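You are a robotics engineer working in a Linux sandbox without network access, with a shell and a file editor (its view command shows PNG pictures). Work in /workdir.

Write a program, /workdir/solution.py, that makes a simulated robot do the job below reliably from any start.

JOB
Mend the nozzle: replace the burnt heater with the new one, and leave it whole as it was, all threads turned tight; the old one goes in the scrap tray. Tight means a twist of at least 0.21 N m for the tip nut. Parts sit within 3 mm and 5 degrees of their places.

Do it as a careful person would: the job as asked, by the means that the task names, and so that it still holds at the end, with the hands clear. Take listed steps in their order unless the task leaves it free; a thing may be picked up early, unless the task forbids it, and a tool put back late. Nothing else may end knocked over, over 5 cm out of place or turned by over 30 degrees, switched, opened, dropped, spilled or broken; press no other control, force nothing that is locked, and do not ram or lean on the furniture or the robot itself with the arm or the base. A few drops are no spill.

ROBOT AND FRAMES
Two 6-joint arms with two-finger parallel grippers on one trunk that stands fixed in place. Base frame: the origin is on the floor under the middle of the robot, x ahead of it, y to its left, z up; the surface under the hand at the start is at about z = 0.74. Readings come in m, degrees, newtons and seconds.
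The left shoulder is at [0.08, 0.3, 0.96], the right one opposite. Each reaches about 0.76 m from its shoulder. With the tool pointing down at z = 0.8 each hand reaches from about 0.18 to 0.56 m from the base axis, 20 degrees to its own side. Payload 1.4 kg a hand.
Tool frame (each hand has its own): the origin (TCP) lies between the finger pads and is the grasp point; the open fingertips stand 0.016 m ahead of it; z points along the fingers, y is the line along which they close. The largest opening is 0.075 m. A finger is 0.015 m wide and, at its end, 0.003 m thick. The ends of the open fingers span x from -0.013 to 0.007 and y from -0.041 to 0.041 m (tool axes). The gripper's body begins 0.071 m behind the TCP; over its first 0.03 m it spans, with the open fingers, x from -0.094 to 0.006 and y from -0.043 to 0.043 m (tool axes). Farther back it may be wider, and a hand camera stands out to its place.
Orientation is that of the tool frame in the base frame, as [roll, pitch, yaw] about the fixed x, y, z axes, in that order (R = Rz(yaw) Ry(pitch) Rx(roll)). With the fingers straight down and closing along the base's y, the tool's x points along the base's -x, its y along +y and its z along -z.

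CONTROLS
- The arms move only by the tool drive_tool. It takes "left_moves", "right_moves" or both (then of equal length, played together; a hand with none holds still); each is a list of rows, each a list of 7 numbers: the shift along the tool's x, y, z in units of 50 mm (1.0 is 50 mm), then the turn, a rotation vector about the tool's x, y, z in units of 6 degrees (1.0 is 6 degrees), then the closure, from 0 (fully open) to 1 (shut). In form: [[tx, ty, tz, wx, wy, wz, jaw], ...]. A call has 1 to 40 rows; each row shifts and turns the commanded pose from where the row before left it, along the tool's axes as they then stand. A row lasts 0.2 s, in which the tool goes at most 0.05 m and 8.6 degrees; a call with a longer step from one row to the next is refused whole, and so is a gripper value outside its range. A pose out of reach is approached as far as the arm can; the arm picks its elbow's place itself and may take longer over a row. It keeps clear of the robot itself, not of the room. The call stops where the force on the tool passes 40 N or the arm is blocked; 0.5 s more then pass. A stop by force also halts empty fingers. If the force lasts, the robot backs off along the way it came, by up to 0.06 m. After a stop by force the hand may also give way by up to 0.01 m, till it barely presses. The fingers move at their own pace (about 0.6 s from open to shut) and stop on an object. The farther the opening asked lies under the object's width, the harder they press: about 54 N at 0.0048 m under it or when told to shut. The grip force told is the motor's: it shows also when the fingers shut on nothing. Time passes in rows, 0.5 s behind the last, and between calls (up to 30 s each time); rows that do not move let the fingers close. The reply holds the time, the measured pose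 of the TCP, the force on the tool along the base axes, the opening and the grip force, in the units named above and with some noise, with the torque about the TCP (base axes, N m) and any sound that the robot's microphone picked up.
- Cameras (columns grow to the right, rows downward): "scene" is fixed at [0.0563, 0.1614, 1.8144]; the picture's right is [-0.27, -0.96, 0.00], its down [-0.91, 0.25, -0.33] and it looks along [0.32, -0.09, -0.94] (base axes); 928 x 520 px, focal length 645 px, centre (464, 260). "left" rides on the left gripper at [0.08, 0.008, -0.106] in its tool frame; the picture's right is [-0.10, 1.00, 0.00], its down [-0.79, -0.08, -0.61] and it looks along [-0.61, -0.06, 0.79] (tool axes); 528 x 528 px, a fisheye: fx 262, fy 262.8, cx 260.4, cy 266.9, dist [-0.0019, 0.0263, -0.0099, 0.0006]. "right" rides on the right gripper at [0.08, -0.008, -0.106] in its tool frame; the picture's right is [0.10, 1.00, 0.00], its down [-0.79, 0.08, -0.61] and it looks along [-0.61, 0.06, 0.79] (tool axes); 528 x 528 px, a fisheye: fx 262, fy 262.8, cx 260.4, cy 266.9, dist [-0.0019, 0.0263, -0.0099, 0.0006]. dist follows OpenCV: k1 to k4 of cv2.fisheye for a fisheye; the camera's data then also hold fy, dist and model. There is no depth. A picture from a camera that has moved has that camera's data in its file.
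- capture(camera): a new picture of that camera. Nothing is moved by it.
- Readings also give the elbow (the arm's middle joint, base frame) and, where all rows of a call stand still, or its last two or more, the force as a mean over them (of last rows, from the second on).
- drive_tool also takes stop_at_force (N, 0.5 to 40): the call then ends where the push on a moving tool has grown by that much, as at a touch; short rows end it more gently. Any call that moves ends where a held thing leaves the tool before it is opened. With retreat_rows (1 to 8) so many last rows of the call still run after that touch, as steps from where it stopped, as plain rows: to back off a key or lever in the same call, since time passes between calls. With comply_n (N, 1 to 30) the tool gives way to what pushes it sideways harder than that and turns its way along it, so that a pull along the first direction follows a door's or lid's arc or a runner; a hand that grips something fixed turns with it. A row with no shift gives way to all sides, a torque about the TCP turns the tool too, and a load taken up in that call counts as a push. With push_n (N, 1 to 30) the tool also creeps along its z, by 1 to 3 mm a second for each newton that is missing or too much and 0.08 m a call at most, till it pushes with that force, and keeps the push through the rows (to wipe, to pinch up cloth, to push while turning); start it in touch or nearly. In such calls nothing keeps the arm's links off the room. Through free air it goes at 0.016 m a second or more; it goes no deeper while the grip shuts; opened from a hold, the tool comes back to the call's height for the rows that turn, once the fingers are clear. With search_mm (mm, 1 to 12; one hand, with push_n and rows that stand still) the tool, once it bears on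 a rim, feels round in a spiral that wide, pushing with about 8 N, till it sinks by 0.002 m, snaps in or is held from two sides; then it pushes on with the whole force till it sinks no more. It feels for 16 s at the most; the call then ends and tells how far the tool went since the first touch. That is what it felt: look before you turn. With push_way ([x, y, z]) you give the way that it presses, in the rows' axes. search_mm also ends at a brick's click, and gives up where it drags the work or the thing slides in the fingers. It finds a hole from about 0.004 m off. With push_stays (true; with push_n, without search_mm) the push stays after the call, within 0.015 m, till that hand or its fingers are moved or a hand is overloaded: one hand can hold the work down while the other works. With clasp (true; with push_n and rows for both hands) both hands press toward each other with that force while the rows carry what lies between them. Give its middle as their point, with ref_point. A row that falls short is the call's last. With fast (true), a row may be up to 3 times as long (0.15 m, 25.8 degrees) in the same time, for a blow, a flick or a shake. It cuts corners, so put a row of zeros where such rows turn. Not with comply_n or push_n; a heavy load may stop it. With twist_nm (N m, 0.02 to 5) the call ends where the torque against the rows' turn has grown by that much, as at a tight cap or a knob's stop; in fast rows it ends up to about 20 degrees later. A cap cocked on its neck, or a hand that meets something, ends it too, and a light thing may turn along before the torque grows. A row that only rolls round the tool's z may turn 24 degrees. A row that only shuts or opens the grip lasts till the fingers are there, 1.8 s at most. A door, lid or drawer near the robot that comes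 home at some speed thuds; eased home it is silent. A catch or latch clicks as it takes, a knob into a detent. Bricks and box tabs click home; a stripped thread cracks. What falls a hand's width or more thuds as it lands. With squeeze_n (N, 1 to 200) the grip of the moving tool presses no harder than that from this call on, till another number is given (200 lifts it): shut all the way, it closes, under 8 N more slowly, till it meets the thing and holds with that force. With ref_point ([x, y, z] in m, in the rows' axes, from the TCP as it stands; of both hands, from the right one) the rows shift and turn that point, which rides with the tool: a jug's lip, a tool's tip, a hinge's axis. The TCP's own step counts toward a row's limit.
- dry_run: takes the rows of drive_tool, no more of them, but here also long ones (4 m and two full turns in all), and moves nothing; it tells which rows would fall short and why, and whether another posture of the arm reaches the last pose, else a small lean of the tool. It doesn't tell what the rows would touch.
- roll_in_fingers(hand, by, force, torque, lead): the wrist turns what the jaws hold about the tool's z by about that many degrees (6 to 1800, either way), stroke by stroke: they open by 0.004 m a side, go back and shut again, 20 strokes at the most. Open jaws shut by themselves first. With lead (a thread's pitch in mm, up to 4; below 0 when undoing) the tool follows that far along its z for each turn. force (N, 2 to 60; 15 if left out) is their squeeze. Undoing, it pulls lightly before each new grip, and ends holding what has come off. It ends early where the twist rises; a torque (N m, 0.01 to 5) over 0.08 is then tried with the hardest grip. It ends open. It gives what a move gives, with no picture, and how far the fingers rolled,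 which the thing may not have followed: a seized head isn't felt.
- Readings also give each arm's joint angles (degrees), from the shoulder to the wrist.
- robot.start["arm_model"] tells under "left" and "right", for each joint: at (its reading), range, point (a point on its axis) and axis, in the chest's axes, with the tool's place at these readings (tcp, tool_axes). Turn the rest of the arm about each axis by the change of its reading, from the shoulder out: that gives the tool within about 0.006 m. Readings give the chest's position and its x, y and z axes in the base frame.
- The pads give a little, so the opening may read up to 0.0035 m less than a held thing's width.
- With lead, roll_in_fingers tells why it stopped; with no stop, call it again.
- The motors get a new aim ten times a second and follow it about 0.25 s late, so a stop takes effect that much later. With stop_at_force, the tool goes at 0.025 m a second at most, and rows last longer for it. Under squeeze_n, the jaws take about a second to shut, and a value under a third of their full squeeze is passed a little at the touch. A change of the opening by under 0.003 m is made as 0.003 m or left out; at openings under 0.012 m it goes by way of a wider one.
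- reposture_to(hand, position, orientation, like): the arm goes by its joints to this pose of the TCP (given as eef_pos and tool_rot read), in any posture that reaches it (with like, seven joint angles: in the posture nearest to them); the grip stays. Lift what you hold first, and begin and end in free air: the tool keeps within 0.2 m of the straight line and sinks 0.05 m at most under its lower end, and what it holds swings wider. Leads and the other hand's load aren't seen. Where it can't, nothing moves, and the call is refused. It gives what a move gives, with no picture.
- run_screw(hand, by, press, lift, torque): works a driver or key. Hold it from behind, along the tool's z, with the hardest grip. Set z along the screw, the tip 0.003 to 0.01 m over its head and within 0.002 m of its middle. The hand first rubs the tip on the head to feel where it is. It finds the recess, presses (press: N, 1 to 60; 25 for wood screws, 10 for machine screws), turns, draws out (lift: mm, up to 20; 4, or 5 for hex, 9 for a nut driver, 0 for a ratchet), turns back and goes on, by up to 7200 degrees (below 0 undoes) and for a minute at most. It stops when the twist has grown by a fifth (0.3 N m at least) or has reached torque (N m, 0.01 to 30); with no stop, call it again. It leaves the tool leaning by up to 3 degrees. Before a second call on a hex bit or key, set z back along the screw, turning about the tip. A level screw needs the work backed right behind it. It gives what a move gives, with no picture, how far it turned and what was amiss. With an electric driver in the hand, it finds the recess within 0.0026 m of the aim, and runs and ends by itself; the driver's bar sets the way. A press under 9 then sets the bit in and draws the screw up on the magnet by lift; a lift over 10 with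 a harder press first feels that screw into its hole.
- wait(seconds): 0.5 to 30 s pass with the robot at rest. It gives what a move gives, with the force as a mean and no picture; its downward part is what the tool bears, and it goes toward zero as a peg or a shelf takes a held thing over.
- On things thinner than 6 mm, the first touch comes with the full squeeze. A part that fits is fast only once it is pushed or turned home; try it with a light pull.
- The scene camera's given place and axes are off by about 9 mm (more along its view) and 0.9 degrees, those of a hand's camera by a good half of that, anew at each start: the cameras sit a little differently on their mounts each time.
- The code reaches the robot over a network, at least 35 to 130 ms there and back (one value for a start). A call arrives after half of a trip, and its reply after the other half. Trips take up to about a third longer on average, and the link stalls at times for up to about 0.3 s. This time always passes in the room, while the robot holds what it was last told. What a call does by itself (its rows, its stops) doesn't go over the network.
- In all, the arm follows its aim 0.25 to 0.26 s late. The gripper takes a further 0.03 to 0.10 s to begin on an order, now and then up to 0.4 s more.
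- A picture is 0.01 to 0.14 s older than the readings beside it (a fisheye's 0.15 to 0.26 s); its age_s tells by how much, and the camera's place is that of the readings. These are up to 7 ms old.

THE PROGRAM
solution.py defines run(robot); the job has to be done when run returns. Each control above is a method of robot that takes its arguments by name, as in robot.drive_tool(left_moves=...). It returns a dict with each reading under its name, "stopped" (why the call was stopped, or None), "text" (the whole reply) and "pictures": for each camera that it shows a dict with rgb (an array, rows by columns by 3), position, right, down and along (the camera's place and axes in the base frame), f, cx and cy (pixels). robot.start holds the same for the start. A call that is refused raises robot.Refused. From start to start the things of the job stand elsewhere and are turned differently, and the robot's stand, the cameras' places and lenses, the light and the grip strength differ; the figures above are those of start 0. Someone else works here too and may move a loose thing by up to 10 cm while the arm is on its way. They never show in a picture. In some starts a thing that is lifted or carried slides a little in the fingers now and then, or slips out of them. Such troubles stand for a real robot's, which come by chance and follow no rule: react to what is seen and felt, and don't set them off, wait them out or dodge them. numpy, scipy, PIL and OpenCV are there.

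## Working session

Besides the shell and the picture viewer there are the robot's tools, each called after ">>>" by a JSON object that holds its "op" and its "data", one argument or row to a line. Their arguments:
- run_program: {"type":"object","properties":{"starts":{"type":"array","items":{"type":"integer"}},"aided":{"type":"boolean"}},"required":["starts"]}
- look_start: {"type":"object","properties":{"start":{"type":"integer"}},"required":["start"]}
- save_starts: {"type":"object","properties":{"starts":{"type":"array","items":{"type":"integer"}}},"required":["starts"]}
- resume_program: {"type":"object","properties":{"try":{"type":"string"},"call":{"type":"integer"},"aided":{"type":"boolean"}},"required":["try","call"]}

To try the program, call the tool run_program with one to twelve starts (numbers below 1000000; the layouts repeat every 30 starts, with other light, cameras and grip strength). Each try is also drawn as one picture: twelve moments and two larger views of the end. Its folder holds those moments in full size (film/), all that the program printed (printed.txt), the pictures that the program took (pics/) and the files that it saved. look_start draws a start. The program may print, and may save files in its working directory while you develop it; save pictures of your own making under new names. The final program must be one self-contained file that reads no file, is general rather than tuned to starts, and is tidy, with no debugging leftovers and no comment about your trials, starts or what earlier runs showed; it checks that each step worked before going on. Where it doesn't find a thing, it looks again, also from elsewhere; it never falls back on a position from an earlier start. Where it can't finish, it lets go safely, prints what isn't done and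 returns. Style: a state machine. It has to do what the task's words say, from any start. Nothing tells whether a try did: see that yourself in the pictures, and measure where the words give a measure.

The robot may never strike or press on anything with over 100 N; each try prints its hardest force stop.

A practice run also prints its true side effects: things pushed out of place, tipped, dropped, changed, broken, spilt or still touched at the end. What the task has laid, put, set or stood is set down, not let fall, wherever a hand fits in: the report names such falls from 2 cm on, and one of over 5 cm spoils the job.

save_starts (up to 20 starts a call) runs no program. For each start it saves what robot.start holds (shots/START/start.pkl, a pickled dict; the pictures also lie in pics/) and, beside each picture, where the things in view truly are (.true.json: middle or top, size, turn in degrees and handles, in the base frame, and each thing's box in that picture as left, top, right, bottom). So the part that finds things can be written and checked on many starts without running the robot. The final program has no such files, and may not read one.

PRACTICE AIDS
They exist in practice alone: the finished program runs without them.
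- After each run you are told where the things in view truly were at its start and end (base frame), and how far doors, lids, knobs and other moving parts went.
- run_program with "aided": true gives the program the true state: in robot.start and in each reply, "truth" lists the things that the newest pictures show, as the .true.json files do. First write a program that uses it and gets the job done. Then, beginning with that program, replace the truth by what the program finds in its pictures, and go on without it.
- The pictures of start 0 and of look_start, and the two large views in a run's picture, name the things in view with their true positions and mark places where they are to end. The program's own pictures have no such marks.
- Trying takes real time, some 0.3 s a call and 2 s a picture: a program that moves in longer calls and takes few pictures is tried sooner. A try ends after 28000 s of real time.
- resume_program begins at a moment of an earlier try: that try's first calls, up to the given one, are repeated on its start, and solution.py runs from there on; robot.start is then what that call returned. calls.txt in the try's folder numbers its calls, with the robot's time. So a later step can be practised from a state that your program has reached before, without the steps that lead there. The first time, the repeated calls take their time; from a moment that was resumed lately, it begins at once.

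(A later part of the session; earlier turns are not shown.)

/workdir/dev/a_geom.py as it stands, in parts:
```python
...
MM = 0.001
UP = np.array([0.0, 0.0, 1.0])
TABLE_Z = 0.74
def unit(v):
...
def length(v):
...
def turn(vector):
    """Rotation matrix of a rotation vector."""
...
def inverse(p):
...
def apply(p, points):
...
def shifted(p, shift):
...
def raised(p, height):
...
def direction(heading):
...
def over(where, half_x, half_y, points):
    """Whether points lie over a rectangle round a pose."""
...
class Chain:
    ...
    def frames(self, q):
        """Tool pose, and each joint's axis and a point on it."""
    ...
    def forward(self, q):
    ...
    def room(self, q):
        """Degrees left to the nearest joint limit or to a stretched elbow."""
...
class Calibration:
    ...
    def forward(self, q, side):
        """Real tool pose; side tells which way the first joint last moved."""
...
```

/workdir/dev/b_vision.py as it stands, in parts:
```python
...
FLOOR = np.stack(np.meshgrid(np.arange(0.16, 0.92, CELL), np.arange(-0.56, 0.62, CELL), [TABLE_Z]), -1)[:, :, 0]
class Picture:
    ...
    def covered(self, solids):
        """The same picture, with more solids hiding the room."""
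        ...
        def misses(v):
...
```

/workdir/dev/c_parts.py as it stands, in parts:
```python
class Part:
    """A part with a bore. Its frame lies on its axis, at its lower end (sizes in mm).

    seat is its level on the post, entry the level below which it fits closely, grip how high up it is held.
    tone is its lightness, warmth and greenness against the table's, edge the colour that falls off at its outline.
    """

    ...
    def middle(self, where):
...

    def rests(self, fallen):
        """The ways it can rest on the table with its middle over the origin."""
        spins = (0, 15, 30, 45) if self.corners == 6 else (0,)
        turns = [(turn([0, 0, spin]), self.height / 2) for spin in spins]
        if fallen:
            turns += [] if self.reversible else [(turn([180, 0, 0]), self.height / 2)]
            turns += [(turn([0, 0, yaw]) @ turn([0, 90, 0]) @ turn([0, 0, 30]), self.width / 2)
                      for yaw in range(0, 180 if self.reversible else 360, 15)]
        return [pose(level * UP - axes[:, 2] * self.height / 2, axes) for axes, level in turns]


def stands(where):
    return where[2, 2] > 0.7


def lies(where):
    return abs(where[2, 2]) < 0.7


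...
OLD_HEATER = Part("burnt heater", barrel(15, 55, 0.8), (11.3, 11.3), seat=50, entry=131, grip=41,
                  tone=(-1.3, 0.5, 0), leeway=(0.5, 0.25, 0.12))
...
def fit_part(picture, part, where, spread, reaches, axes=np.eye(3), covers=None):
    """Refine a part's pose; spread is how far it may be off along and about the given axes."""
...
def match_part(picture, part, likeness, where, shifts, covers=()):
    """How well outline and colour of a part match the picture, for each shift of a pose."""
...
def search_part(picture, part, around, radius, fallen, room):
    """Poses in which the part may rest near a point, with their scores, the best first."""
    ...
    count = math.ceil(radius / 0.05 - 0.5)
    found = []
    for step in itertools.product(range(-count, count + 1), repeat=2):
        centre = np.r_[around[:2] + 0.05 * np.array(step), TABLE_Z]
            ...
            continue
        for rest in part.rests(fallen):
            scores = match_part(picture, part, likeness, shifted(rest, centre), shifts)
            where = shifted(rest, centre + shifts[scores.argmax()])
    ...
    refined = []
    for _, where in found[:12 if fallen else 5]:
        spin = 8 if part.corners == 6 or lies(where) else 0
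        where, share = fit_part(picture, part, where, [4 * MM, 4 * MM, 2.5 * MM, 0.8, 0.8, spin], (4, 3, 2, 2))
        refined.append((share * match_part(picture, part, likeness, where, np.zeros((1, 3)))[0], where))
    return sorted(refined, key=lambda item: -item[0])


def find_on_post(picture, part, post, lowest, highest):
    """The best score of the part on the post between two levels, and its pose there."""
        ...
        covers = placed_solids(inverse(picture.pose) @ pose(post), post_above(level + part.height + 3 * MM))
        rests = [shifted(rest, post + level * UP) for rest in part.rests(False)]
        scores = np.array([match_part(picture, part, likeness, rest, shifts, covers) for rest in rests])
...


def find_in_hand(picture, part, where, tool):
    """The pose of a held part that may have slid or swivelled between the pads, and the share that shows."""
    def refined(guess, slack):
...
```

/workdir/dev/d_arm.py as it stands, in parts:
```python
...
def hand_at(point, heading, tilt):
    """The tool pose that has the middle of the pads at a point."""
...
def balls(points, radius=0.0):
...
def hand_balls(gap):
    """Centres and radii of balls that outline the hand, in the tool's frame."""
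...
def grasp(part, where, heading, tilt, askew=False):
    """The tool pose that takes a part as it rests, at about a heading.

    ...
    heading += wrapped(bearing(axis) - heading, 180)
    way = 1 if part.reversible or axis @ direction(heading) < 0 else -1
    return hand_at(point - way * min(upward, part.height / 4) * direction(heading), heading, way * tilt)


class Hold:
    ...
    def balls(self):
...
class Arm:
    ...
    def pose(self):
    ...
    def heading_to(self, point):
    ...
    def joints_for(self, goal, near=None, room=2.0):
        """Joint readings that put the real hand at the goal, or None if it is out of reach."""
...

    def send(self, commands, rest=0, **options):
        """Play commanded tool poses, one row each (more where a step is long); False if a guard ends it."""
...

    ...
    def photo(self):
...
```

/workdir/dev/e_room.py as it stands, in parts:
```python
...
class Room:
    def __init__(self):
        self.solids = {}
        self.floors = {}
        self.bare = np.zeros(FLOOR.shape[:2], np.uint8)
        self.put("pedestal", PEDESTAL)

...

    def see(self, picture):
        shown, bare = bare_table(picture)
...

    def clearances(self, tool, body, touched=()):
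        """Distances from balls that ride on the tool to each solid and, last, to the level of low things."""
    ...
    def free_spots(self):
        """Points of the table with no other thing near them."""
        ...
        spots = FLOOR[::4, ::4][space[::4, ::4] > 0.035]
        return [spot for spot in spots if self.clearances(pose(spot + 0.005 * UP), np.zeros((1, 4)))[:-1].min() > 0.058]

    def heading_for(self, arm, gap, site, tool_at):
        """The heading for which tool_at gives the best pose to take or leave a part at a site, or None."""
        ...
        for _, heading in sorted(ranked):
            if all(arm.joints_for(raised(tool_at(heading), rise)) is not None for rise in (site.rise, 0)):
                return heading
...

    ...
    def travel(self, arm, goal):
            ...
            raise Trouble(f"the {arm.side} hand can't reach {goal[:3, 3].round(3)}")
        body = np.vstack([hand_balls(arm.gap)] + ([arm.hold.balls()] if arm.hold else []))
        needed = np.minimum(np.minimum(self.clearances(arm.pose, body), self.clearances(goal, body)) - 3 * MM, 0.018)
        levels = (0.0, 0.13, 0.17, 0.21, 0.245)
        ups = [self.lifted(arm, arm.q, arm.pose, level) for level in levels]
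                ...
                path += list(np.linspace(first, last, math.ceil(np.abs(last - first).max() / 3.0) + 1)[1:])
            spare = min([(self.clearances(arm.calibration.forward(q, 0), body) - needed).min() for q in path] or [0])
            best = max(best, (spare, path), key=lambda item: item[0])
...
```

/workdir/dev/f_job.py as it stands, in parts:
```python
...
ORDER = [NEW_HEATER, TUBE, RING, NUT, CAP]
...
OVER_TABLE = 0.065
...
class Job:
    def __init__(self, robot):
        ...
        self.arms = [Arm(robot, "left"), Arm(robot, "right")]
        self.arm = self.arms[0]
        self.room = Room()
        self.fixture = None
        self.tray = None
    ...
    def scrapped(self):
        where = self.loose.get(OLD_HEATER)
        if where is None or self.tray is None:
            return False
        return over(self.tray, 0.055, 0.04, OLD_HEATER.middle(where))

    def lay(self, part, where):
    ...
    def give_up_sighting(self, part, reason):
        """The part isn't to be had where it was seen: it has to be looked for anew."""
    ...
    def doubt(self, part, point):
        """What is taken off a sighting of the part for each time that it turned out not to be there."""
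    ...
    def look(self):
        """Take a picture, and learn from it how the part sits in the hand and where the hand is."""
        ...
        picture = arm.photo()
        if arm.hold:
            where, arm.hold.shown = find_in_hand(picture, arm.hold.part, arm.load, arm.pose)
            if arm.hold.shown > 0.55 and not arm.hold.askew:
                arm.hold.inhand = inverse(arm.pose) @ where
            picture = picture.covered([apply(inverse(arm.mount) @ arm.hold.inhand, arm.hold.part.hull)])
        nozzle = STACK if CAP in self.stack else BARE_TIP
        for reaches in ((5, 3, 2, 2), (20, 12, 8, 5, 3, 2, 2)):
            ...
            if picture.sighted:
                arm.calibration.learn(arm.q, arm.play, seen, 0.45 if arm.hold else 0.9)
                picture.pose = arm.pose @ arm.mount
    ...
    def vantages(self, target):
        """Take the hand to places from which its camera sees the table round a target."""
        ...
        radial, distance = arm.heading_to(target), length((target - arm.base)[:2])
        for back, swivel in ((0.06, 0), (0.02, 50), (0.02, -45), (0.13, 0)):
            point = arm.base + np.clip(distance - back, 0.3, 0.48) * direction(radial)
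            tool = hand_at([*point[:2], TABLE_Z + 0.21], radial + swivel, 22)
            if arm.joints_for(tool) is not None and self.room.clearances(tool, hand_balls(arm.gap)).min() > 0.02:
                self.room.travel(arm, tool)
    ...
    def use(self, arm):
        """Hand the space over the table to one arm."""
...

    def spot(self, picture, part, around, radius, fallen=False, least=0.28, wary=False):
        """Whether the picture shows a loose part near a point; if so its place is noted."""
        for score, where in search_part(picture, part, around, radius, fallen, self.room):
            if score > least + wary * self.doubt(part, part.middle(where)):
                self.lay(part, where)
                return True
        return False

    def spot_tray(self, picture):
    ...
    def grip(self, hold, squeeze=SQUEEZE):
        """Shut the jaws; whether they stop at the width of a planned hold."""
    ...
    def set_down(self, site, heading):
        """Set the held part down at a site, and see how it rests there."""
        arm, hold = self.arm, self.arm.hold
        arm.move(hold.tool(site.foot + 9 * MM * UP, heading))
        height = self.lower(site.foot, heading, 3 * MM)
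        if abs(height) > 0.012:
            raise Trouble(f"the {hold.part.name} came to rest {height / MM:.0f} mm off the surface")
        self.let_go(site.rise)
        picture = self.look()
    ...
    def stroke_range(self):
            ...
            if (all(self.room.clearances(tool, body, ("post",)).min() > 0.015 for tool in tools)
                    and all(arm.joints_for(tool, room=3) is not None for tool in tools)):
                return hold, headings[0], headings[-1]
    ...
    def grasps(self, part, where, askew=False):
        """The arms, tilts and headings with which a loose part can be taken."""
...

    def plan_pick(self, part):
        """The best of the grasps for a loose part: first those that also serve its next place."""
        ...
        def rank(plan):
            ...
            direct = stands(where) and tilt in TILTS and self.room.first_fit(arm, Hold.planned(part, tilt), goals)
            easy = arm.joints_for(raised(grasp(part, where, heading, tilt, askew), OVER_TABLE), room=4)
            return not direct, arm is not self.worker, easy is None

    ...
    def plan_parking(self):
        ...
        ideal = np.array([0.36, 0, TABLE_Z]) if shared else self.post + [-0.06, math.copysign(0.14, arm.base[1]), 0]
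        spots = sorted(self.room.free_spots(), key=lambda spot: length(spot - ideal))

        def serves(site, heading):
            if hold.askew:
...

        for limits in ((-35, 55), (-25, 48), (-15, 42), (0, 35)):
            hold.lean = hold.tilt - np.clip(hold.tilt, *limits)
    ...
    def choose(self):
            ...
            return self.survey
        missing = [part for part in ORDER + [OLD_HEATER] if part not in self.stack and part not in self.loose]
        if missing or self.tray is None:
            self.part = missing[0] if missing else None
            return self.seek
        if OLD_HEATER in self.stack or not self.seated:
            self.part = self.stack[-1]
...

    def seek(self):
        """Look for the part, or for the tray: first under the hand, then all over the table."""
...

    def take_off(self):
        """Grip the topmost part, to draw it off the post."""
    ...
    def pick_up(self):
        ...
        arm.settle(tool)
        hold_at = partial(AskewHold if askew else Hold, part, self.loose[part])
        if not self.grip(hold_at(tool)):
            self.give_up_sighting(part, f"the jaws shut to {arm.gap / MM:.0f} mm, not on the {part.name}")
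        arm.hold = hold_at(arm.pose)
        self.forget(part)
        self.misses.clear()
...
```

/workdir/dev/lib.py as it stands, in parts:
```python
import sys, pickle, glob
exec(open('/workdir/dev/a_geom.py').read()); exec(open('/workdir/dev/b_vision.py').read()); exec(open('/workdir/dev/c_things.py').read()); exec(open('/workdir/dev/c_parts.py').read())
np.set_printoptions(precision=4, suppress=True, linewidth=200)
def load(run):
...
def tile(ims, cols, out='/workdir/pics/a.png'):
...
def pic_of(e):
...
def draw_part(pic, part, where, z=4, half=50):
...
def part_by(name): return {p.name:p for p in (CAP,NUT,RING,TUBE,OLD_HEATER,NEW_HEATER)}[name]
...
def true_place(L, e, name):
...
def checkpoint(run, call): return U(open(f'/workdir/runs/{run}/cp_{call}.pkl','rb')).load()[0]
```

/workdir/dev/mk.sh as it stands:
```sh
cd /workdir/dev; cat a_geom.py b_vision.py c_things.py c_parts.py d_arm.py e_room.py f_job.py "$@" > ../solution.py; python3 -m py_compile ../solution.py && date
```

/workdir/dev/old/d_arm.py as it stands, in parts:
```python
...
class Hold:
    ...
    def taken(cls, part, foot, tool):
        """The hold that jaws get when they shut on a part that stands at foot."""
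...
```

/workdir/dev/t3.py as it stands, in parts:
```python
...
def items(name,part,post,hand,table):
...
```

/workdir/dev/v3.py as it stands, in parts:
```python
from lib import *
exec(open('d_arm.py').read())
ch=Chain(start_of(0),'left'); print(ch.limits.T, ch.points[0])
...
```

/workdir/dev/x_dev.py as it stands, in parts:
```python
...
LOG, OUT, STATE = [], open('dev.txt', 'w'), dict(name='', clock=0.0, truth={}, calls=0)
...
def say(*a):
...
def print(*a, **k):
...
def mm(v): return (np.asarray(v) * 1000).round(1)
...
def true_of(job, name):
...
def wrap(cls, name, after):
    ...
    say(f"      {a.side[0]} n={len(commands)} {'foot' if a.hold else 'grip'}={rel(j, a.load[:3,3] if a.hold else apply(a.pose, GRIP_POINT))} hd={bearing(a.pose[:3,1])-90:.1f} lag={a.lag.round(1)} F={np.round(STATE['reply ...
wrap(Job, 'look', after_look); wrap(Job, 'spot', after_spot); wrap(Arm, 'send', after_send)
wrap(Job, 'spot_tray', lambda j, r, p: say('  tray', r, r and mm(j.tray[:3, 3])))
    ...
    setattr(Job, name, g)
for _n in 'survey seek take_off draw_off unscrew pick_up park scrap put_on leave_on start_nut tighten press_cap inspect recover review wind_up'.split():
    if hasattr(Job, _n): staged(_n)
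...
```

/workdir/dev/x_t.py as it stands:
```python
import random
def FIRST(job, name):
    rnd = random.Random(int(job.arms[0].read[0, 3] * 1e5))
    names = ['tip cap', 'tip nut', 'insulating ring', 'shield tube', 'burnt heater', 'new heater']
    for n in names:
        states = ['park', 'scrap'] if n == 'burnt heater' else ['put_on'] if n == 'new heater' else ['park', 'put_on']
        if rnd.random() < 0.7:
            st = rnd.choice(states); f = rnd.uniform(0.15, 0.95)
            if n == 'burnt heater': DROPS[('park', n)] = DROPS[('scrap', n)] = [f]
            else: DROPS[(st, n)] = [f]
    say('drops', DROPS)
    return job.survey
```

```bash
cd /workdir/dev; mkdir -p bak2; cp a_geom.py b_vision.py c_*.py d_arm.py e_room.py f_job.py bak2/; python3 - <<'E'
import re
def sub(f, a, b):
    s=open(f).read(); assert s.count(a)==1, (f, a, s.count(a)); open(f,'w').write(s.replace(a,b))
# links
sub('d_arm.py', '''    def send(self, commands''', '''    def link_balls(self, q):
        """Balls that outline the forearm and the wrist's motor, in the tool's frame."""
        tool, axes, points = self.chain.frames(q)
        centres = np.vstack([np.linspace(points[2], points[3], 6)[2:], points[4] + 0.028 * axes[4]])
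        return balls(apply(inverse(tool), centres), 0.045)

    def send(self, commands''')
sub('e_room.py', '''    def heading_for(self''', '''    def reaches(self, arm, tool, room=2.0):
        """Whether the arm can put its hand at a pose with its links clear of everything."""
        q = arm.joints_for(tool, room=room)
        return q is not None and self.clearances(tool, arm.link_balls(q)).min() > 0.01

    def heading_for(self''')
sub('e_room.py', "all(arm.joints_for(raised(tool_at(heading), rise)) is not None for rise in (site.rise, 0))", "all(self.reaches(arm, raised(tool_at(heading), rise)) for rise in (site.rise, 0))")
sub('e_room.py', '''        body = np.vstack([hand_balls(arm.gap)] + ([arm.hold.balls()] if arm.hold else []))
        needed = np.minimum(np.minimum(self.clearances(arm.pose, body), self.clearances(goal, body)) - 3 * MM, 0.018)
''', '''        hand = np.vstack([hand_balls(arm.gap)] + ([arm.hold.balls()] if arm.hold else []))

        def clearances_at(q):
            return self.clearances(arm.calibration.forward(q, 0), np.vstack([hand, arm.link_balls(q)]))

        needed = np.minimum(np.minimum(clearances_at(arm.q), clearances_at(end)) - 3 * MM, 0.018)
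''')
sub('e_room.py', "spare = min([(self.clearances(arm.calibration.forward(q, 0), body) - needed).min() for q in path] or [0])", "spare = min(((clearances_at(q) - needed).min() for q in path), default=0)")
sub('f_job.py', "and all(arm.joints_for(tool, room=3) is not None for tool in tools)):", "and all(self.room.reaches(arm, tool, room=3) for tool in tools)):")
sub('f_job.py', '''            easy = arm.joints_for(raised(grasp(part, where, heading, tilt, askew), OVER_TABLE), room=4)
            return not direct, arm is not self.worker, easy is None''', '''            easy = self.room.reaches(arm, raised(grasp(part, where, heading, tilt, askew), OVER_TABLE), room=4)
            return not direct, arm is not self.worker, not easy''')
sub('f_job.py', '''        for back, swivel in ((0.06, 0), (0.02, 50), (0.02, -45), (0.13, 0)):
            point = arm.base + np.clip(distance - back, 0.3, 0.48) * direction(radial)
            tool = hand_at([*point[:2], TABLE_Z + 0.21], radial + swivel, 22)
            if arm.joints_for(tool) is not None and self.room.clearances(tool, hand_balls(arm.gap)).min() > 0.02:''',
'''        for back, swivel, tilt in ((0.06, 0, 22), (0.02, 50, 22), (0.02, -45, 22), (0.13, 0, 22), (0.13, 0, -12)):
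            point = arm.base + np.clip(distance - back, 0.3, 0.48) * direction(radial)
            tool = hand_at([*point[:2], TABLE_Z + 0.21], radial + swivel, tilt)
            if self.room.reaches(arm, tool) and self.room.clearances(tool, hand_balls(arm.gap)).min() > 0.02:''')
E
cat > t22.py <<'E'
from lib import *
job = checkpoint('033_start27', 332); a=job.arm
print(dict(zip([getattr(n,'name',n) for n in job.room.solids]+['low'], job.room.clearances(a.pose,a.link_balls(a.q)).round(3))))
for y in (0.0,.1,.35):
  for tilt in (-12,-5,0):
    target=np.array([.45,y,.74]); radial, distance = a.heading_to(target), length((target - a.base)[:2])
    point = a.base + np.clip(distance - .13, 0.3, 0.48) * direction(radial)
    tool = hand_at([*point[:2], TABLE_Z + 0.21], radial, tilt)
    print(y,tilt,job.room.reaches(a,tool), a.joints_for(tool,room=-50), job.room.clearances(tool, hand_balls(a.gap)).min().round(3))
E
python3 t22.py
```

```text
{'pedestal': np.float64(0.119), 'plate': np.float64(0.115), 'block': np.float64(0.08), 'post': np.float64(-0.02), 'leaflet': np.float64(0.235), 'front wall': np.float64(0.106), 'back wall': np.float64(0.106), 'left wall': np.float64(0.106), 'right wall': np.float64(0.193), 'new heater': np.float64(0.17), 'tip cap': np.float64(0.161), 'tip nut': np.float64(0.092), 'insulating ring': np.float64(0.169), 'shield tube': np.float64(0.182), 'low': np.float64(0.076)}
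0.0 -12 False [37.0392 45.9533 48.4186 98.2508 89.5935  0.057 ] 0.092
0.0 -5 False [36.9162 36.7819 61.8107 86.9545 89.2966 -0.0745] 0.099
0.0 0 True [36.8184 30.9673 69.9861 79.5407 89.0664 -0.1564] 0.103
0.1 -12 False [26.4509 30.9273 73.3694 88.3727 89.6272 -0.1092] 0.103
0.1 -5 True [26.3022 23.8173 81.7389 80.0402 89.312  -0.2691] 0.116
0.1 0 True [26.1826 18.8538 87.5522 74.1389 89.0648 -0.3734] 0.124
0.35 -12 False [-6.951  31.0937 73.1741 88.573  89.4626  0.933 ] 0.146
0.35 -5 True [-7.0418 23.9741 81.5574 80.2315 89.2719  0.8428] 0.147
0.35 0 True [-7.1145 19.004  87.379  74.3243 89.1228  0.7845] 0.147
```

```bash
cd /workdir/dev; python3 - <<'E'
def sub(f, a, b):
    s=open(f).read(); assert s.count(a)==1, (f, a, s.count(a)); open(f,'w').write(s.replace(a,b))
sub('f_job.py', "(0.13, 0, -12))", "(0.2, 0, 0))")
sub('c_parts.py', '''    def rests(self, fallen):
        """The ways it can rest on the table with its middle over the origin."""
        spins = (0, 15, 30, 45) if self.corners == 6 else (0,)
        turns = [(turn([0, 0, spin]), self.height / 2) for spin in spins]
        if fallen:
            turns += [] if self.reversible else [(turn([180, 0, 0]), self.height / 2)]
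            turns += [(turn([0, 0, yaw]) @ turn([0, 90, 0]) @ turn([0, 0, 30]), self.width / 2)
                      for yaw in range(0, 180 if self.reversible else 360, 15)]
        return [pose(level * UP - axes[:, 2] * self.height / 2, axes) for axes, level in turns]
''', '''    def rests(self, slants):
        """Its poses on the table with its middle over the origin, for some slants of its axis."""
        poses = []
        for slant in slants:
            if slant > 90 and self.reversible:
                continue
            if slant % 180 == 0:
                yaws = range(0, 60, 15 if self.corners == 6 else 60)
            else:
                yaws = range(0, 180 if slant == 90 and self.reversible else 360, 15 if slant == 90 else 30)
            for yaw in yaws:
                where = pose(rotation=turn([0, 0, yaw]) @ turn([0, slant, 0]) @ turn([0, 0, 30]))
                poses.append(shifted(where, -np.r_[self.middle(where)[:2], apply(where, self.hull)[:, 2].min()]))
        return poses
''')
sub('c_parts.py', '''class Part:''', '''# The slants of its axis with which a part rests: as set down, after a fall, and propped against something.
UPRIGHT = (0,)
FALLEN = (0, 90, 180)
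PROPPED = (22, 45, 68, 112, 135, 158)


class Part:''')
sub('c_parts.py', "part.rests(False)", "part.rests(UPRIGHT)")
sub('c_parts.py', '''        for rest in part.rests(fallen):
''', '''        for rest in rests + (propped if room.props_near(centre) else []):
''')
sub('c_parts.py', '''    found = []
    for step in''', '''    rests, propped = (part.rests(FALLEN), part.rests(PROPPED)) if fallen else (part.rests(UPRIGHT), [])
    found = []
    for step in''')
sub('c_parts.py', '''        spin = 8 if part.corners == 6 or lies(where) else 0
        where, share = fit_part(picture, part, where, [4 * MM, 4 * MM, 2.5 * MM, 0.8, 0.8, spin], (4, 3, 2, 2))
        refined.append((share * match_part(picture, part, likeness, where, np.zeros((1, 3)))[0], where))
''', '''        spin = 8 if part.corners == 6 or lies(where) else 0
        slanted = 0.1 < abs(where[2, 2]) < 0.99
        spread = [4 * MM] * 3 + [8, 8, 8] if slanted else [4 * MM, 4 * MM, 2.5 * MM, 0.8, 0.8, spin]
        where, share = fit_part(picture, part, where, spread, (4, 3, 2, 2))
        score = share * match_part(picture, part, likeness, where, np.zeros((1, 3)))[0]
        refined.append((score * (0.8 if slanted else 1.0), where))
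''')
sub('e_room.py', '''    def see(self''', '''    def props_near(self, point):
        """Whether a part near a point could lean on the fixture or the tray."""
        return any(over(where, x + 0.045, y + 0.045, point) for where, x, y, _ in self.floors.values())

    def on_table(self, point):
        """Whether a point is at the fixture or the tray, or has bare table round it."""
        return self.props_near(point) or self.bare[np.linalg.norm(FLOOR - point, axis=2) < 0.07].sum() > 200

    def see(self''')
E
cat > t23.py <<'E'
from lib import *
import sys,time
run,call,name=sys.argv[1],int(sys.argv[2]),sys.argv[3]; ks=list(map(int,sys.argv[4:]))
job=checkpoint(run,call); L=load(run); part=part_by(name); ims=[]
for k in ks:
    e=L[k]; p=pic_of(e); t=true_place(L,e,name); t0=time.time()
    r=search_part(p,part,np.array([.45,.05,.74]),.3,True,job.room)
    print(k,f'{time.time()-t0:.1f}s',[(round(float(s),2),round(math.degrees(math.acos(w[2,2]))),None if t is None else ((part.middle(w)-t)*1e3).round().tolist()) for s,w in r[:4]])
    if r: ims.append(draw_part(p,part,r[0][1],z=3))
tile(ims,4)
E
grep -n "== seek" /workdir/runs/033_start28/dev.txt; python3 t23.py 033_start28 296 'burnt heater' 33 34 35 36 37 38 39 40
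```

```text
306:[ 296  453.4] == seek part=burnt heater arm=left stack=0 cpu=14
33 2.9s [(0.53, 43, [-0.0, -1.0, -1.0]), (0.31, 18, [-9.0, 6.0, -6.0]), (0.3, 39, [4.0, -2.0, -4.0]), (0.26, 41, [-4.0, -5.0, -2.0])]
34 2.5s [(0.41, 44, [-1.0, -0.0, -0.0]), (0.21, 45, [-5.0, -5.0, 1.0]), (0.21, 42, [-0.0, 7.0, 1.0]), (0.19, 27, [-8.0, 6.0, -1.0])]
35 1.8s [(0.21, 52, [4.0, -2.0, -4.0]), (0.14, 90, [-53.0, 166.0, -8.0]), (0.13, 49, [-2.0, 0.0, -2.0]), (0.12, 71, [21.0, -2.0, -6.0])]
36 2.5s [(0.48, 40, [5.0, 8.0, -6.0]), (0.46, 41, [5.0, 7.0, -7.0]), (0.45, 43, [0.0, -1.0, -1.0]), (0.23, 20, [-9.0, 5.0, -6.0])]
37 2.6s [(0.44, 43, [0.0, -0.0, -1.0]), (0.33, 43, [2.0, -1.0, -4.0]), (0.2, 44, [-5.0, -4.0, 1.0]), (0.17, 44, [2.0, 8.0, 0.0])]
38 1.7s [(0.31, 47, [0.0, -0.0, 0.0]), (0.31, 46, [4.0, -2.0, -3.0]), (0.21, 61, [6.0, -5.0, -8.0]), (0.21, 61, [5.0, -4.0, -7.0])]
39 2.2s [(0.37, 54, [4.0, -16.0, -4.0]), (0.37, 48, [-0.0, -6.0, -1.0]), (0.37, 48, [4.0, -8.0, -3.0]), (0.35, 47, [1.0, -4.0, -0.0])]
40 0.5s [(0.18, 91, [-80.0, 159.0, -9.0]), (0.1, 74, [-56.0, 172.0, -1.0]), (0.09, 62, [-50.0, 172.0, 5.0]), (0.08, 0, [-140.0, 302.0, -8.0])]
```

View /workdir/pics/a.png

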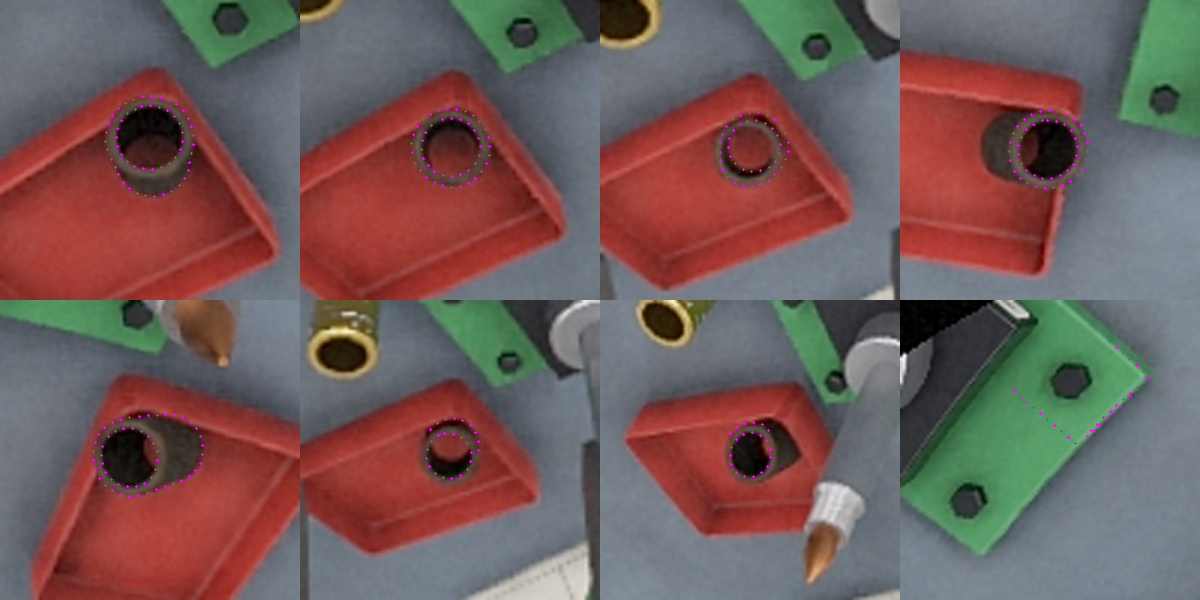

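```bash
cd /workdir/dev; python3 - <<'E'
def sub(f, a, b):
    s=open(f).read(); assert s.count(a)==1, (f, a, s.count(a)); open(f,'w').write(s.replace(a,b))
sub('c_parts.py', '''    return where[2, 2] > 0.7


def lies(where):
    return abs(where[2, 2]) < 0.7
''', '''    return where[2, 2] > 0.975


def lies(where):
    """Whether a part lies on its side or is propped against something."""
    return abs(where[2, 2]) < 0.975
''')
sub('d_arm.py', '''    way = 1 if part.reversible or axis @ direction(heading) < 0 else -1
    return hand_at(point - way * min(upward, part.height / 4) * direction(heading), heading, way * tilt)
''', '''    if part.reversible and axis @ (UP - 0.2 * direction(heading)) < 0:
        axis = -axis
    point += min(upward, part.height / 4) * axis * (axis[2] > -0.2)
    return hand_at(point, heading, tilt if axis @ direction(heading) < 0 else -tilt)
''')
sub('f_job.py', '''    def spot(self, picture, part, around, radius, fallen=False, least=0.28, wary=False):
        """Whether the picture shows a loose part near a point; if so its place is noted."""
        for score, where in search_part(picture, part, around, radius, fallen, self.room):
            if score > least + wary * self.doubt(part, part.middle(where)):
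                self.lay(part, where)
                return True
        return False
''', '''    def sweep(self):
        """Pictures from near the hand, then from all over the table, each with the point that it is aimed at."""
        places = [(self.arm, self.arm.pose[:3, 3])]
        for arm in self.arms:
            places += [(arm, np.array([0.45, math.copysign(y, arm.base[1]), TABLE_Z])) for y in (0.1, 0.35, 0.0)]
        for arm, target in places:
            self.use(arm)
            for _ in self.vantages(target):
                yield self.look(), target

    def spot(self, picture, part, around, radius, fallen=False, least=0.28):
        """Whether the picture shows a loose part near a point; if so its place is noted.

        Between two poses that match about as well, the one that it was last seen in is kept.
        """
        last_axis = self.loose[part][:3, 2] if part in self.loose else np.zeros(3)
        fits = [fit for fit in search_part(picture, part, around, radius, fallen, self.room) if fit[0] > least]
        if fits:
            self.lay(part, max(fits, key=lambda fit: fit[0] + 0.06 * (fit[1][:3, 2] @ last_axis > 0.9))[1])
        return bool(fits)
''')
s=open('f_job.py').read()
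a=s.index('    def seek(self):'); b=s.index('    def take_off(self):')
s=s[:a]+'''    def seek_tray(self):
        if any(self.spot_tray(picture) for picture, _ in self.sweep()):
            return self.choose
        print("The scrap tray is nowhere to be seen.")
        return None

    def seek(self):
        """Look for a loose part until it shows clearly; failing that, go by the best sight of it."""
        part, best = self.part, 0.26
        for picture, target in self.sweep():
            for score, where in search_part(picture, part, target, 0.3, True, self.room):
                score -= self.doubt(part, part.middle(where))
                if score > best and self.room.on_table(part.middle(where)) and self.is_of_use(part, where):
                    best = score
                    self.lay(part, where)
            if best > 0.38:
                break
        if part in self.loose:
            return self.choose
        if self.misses:
            self.misses.clear()
            return self.seek
        print(f"The {part.name} is nowhere to be seen within reach.")
        return None

'''+s[b:]
open('f_job.py','w').write(s)
sub('f_job.py', '''        missing = [part for part in ORDER + [OLD_HEATER] if part not in self.stack and part not in self.loose]
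        if missing or self.tray is None:
            self.part = missing[0] if missing else None
            return self.seek
''', '''        if self.tray is None:
            return self.seek_tray
        missing = [part for part in ORDER + [OLD_HEATER] if part not in self.stack and part not in self.loose]
        if missing:
            self.part = missing[0]
            return self.seek
''')
sub('f_job.py', '''        where = self.loose.get(OLD_HEATER)
        if where is None or self.tray is None:
            return False
        return over(self.tray, 0.055, 0.04, OLD_HEATER.middle(where))
''', '''        return OLD_HEATER in self.loose and self.in_tray(OLD_HEATER.middle(self.loose[OLD_HEATER]))

    def in_tray(self, point):
        return self.tray is not None and over(self.tray, 0.055, 0.04, point)
''')
sub('f_job.py', '''    def plan_pick(self, part):''', '''    def is_of_use(self, part, where):
        """Whether a part that rests like this is where it belongs, or can be taken."""
        return (part is OLD_HEATER and self.in_tray(part.middle(where))
                or any(self.grasps(part, where)) or lies(where) and any(self.grasps(part, where, askew=True)))

    def plan_pick(self, part):''')
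sub('f_job.py', '''        spots = sorted(self.room.free_spots(), key=lambda spot: length(spot - ideal))

        def serves''', '''        others = np.array([part.middle(where) for part, where in self.loose.items()]).reshape(-1, 1, 3)

        def cost(spot):
            """Its distance from the ideal, and more if the way from the post to it leads over another part."""
            gaps = np.linalg.norm((np.linspace(self.post, spot, 12) - others)[..., :2], axis=-1)
            return length(spot - ideal) + 0.08 * (not shared and (gaps < 0.045).any())

        def serves''')
sub('f_job.py', '''        for limits in ((-35, 55)''', '''        spots = sorted(self.room.free_spots(), key=cost)
        for limits in ((-35, 55)''')
sub('f_job.py', '''        hold_at = partial(AskewHold if askew else Hold, part, self.loose[part])
        if not self.grip(hold_at(tool)):
            self.give_up_sighting(part, f"the jaws shut to {arm.gap / MM:.0f} mm, not on the {part.name}")
        arm.hold = hold_at(arm.pose)
''', '''        if not self.grip((AskewHold if askew else Hold)(part, self.loose[part], tool)):
            self.give_up_sighting(part, f"the jaws shut to {arm.gap / MM:.0f} mm, not on the {part.name}")
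        square = not askew or abs(arm.gap + 1 * MM - part.width) < 2 * MM
        arm.hold = (Hold if square else AskewHold)(part, self.loose[part], arm.pose)
''')
sub('f_job.py', '''        if abs(height) > 0.012:
            raise''', '''        if abs(height) > 0.012:
            self.room.shunned.append(site.foot)
            raise''')
sub('e_room.py', '''        self.floors = {}
''', '''        self.floors = {}
        self.shunned = []
''')
sub('e_room.py', '''        return [spot for spot in spots if self.clearances(pose(spot + 0.005 * UP), np.zeros((1, 4)))[:-1].min() > 0.058]
''', '''        return [spot for spot in spots if all(length(spot - place) > 0.05 for place in self.shunned)
                and self.clearances(pose(spot + 0.005 * UP), np.zeros((1, 4)))[:-1].min() > 0.058]
''')
sub('f_job.py', '''        if arm.hold:
            where, arm.hold.shown = find_in_hand(picture, arm.hold.part, arm.load, arm.pose)
            if arm.hold.shown > 0.55 and not arm.hold.askew:
                arm.hold.inhand = inverse(arm.pose) @ where
            picture = picture.covered([apply(inverse(arm.mount) @ arm.hold.inhand, arm.hold.part.hull)])
''', '''        if hold:
            where, hold.shown = find_in_hand(picture, hold.part, arm.load, arm.pose)
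            if hold.shown > 0.55 and not hold.askew:
                hold.inhand = inverse(arm.pose) @ where
            hull = hold.part.hull
            margin = 0.012 * unit(hull - hull.mean(0)) * (hold.shown < 0.55 or hold.askew)
            picture = picture.covered([apply(inverse(arm.mount) @ hold.inhand, hull + margin)])
''')
sub('f_job.py', '''        arm = self.arm
        picture = arm.photo()
        if hold:''', '''        arm, hold = self.arm, self.arm.hold
        picture = arm.photo()
        if hold:''')
sub('f_job.py', "0.45 if arm.hold else 0.9", "0.45 if hold else 0.9")
sub('x_dev.py', "'survey seek take_off", "'survey seek seek_tray take_off")
sub('x_dev.py', "wrap(Job, 'look', after_look);", """def after_lay(job, r, part, where):
    t = true_of(job, part.name)
    if STATE['name'] == 'seek': say(f'  lay {part.name}', mm(part.middle(where)), f"axis={where[:3,2].round(2)}", t and f"err={mm(part.middle(where) - t[0])} truetilt={t[1]}", STATE['scores'])
wrap(Job, 'lay', after_lay); wrap(Job, 'look', after_look);""")
E
grep -n "def doubt" -A3 f_job.py; sh mk.sh x_dev.py x_t.py
```

```text
92:    def doubt(self, part, point):
93-        """What is taken off a sighting of the part for each time that it turned out not to be there."""
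94-        return 0.12 * sum(missed is part and length((place - point)[:2]) < 0.025 for missed, place in self.misses)
95-
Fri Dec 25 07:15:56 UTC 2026
```

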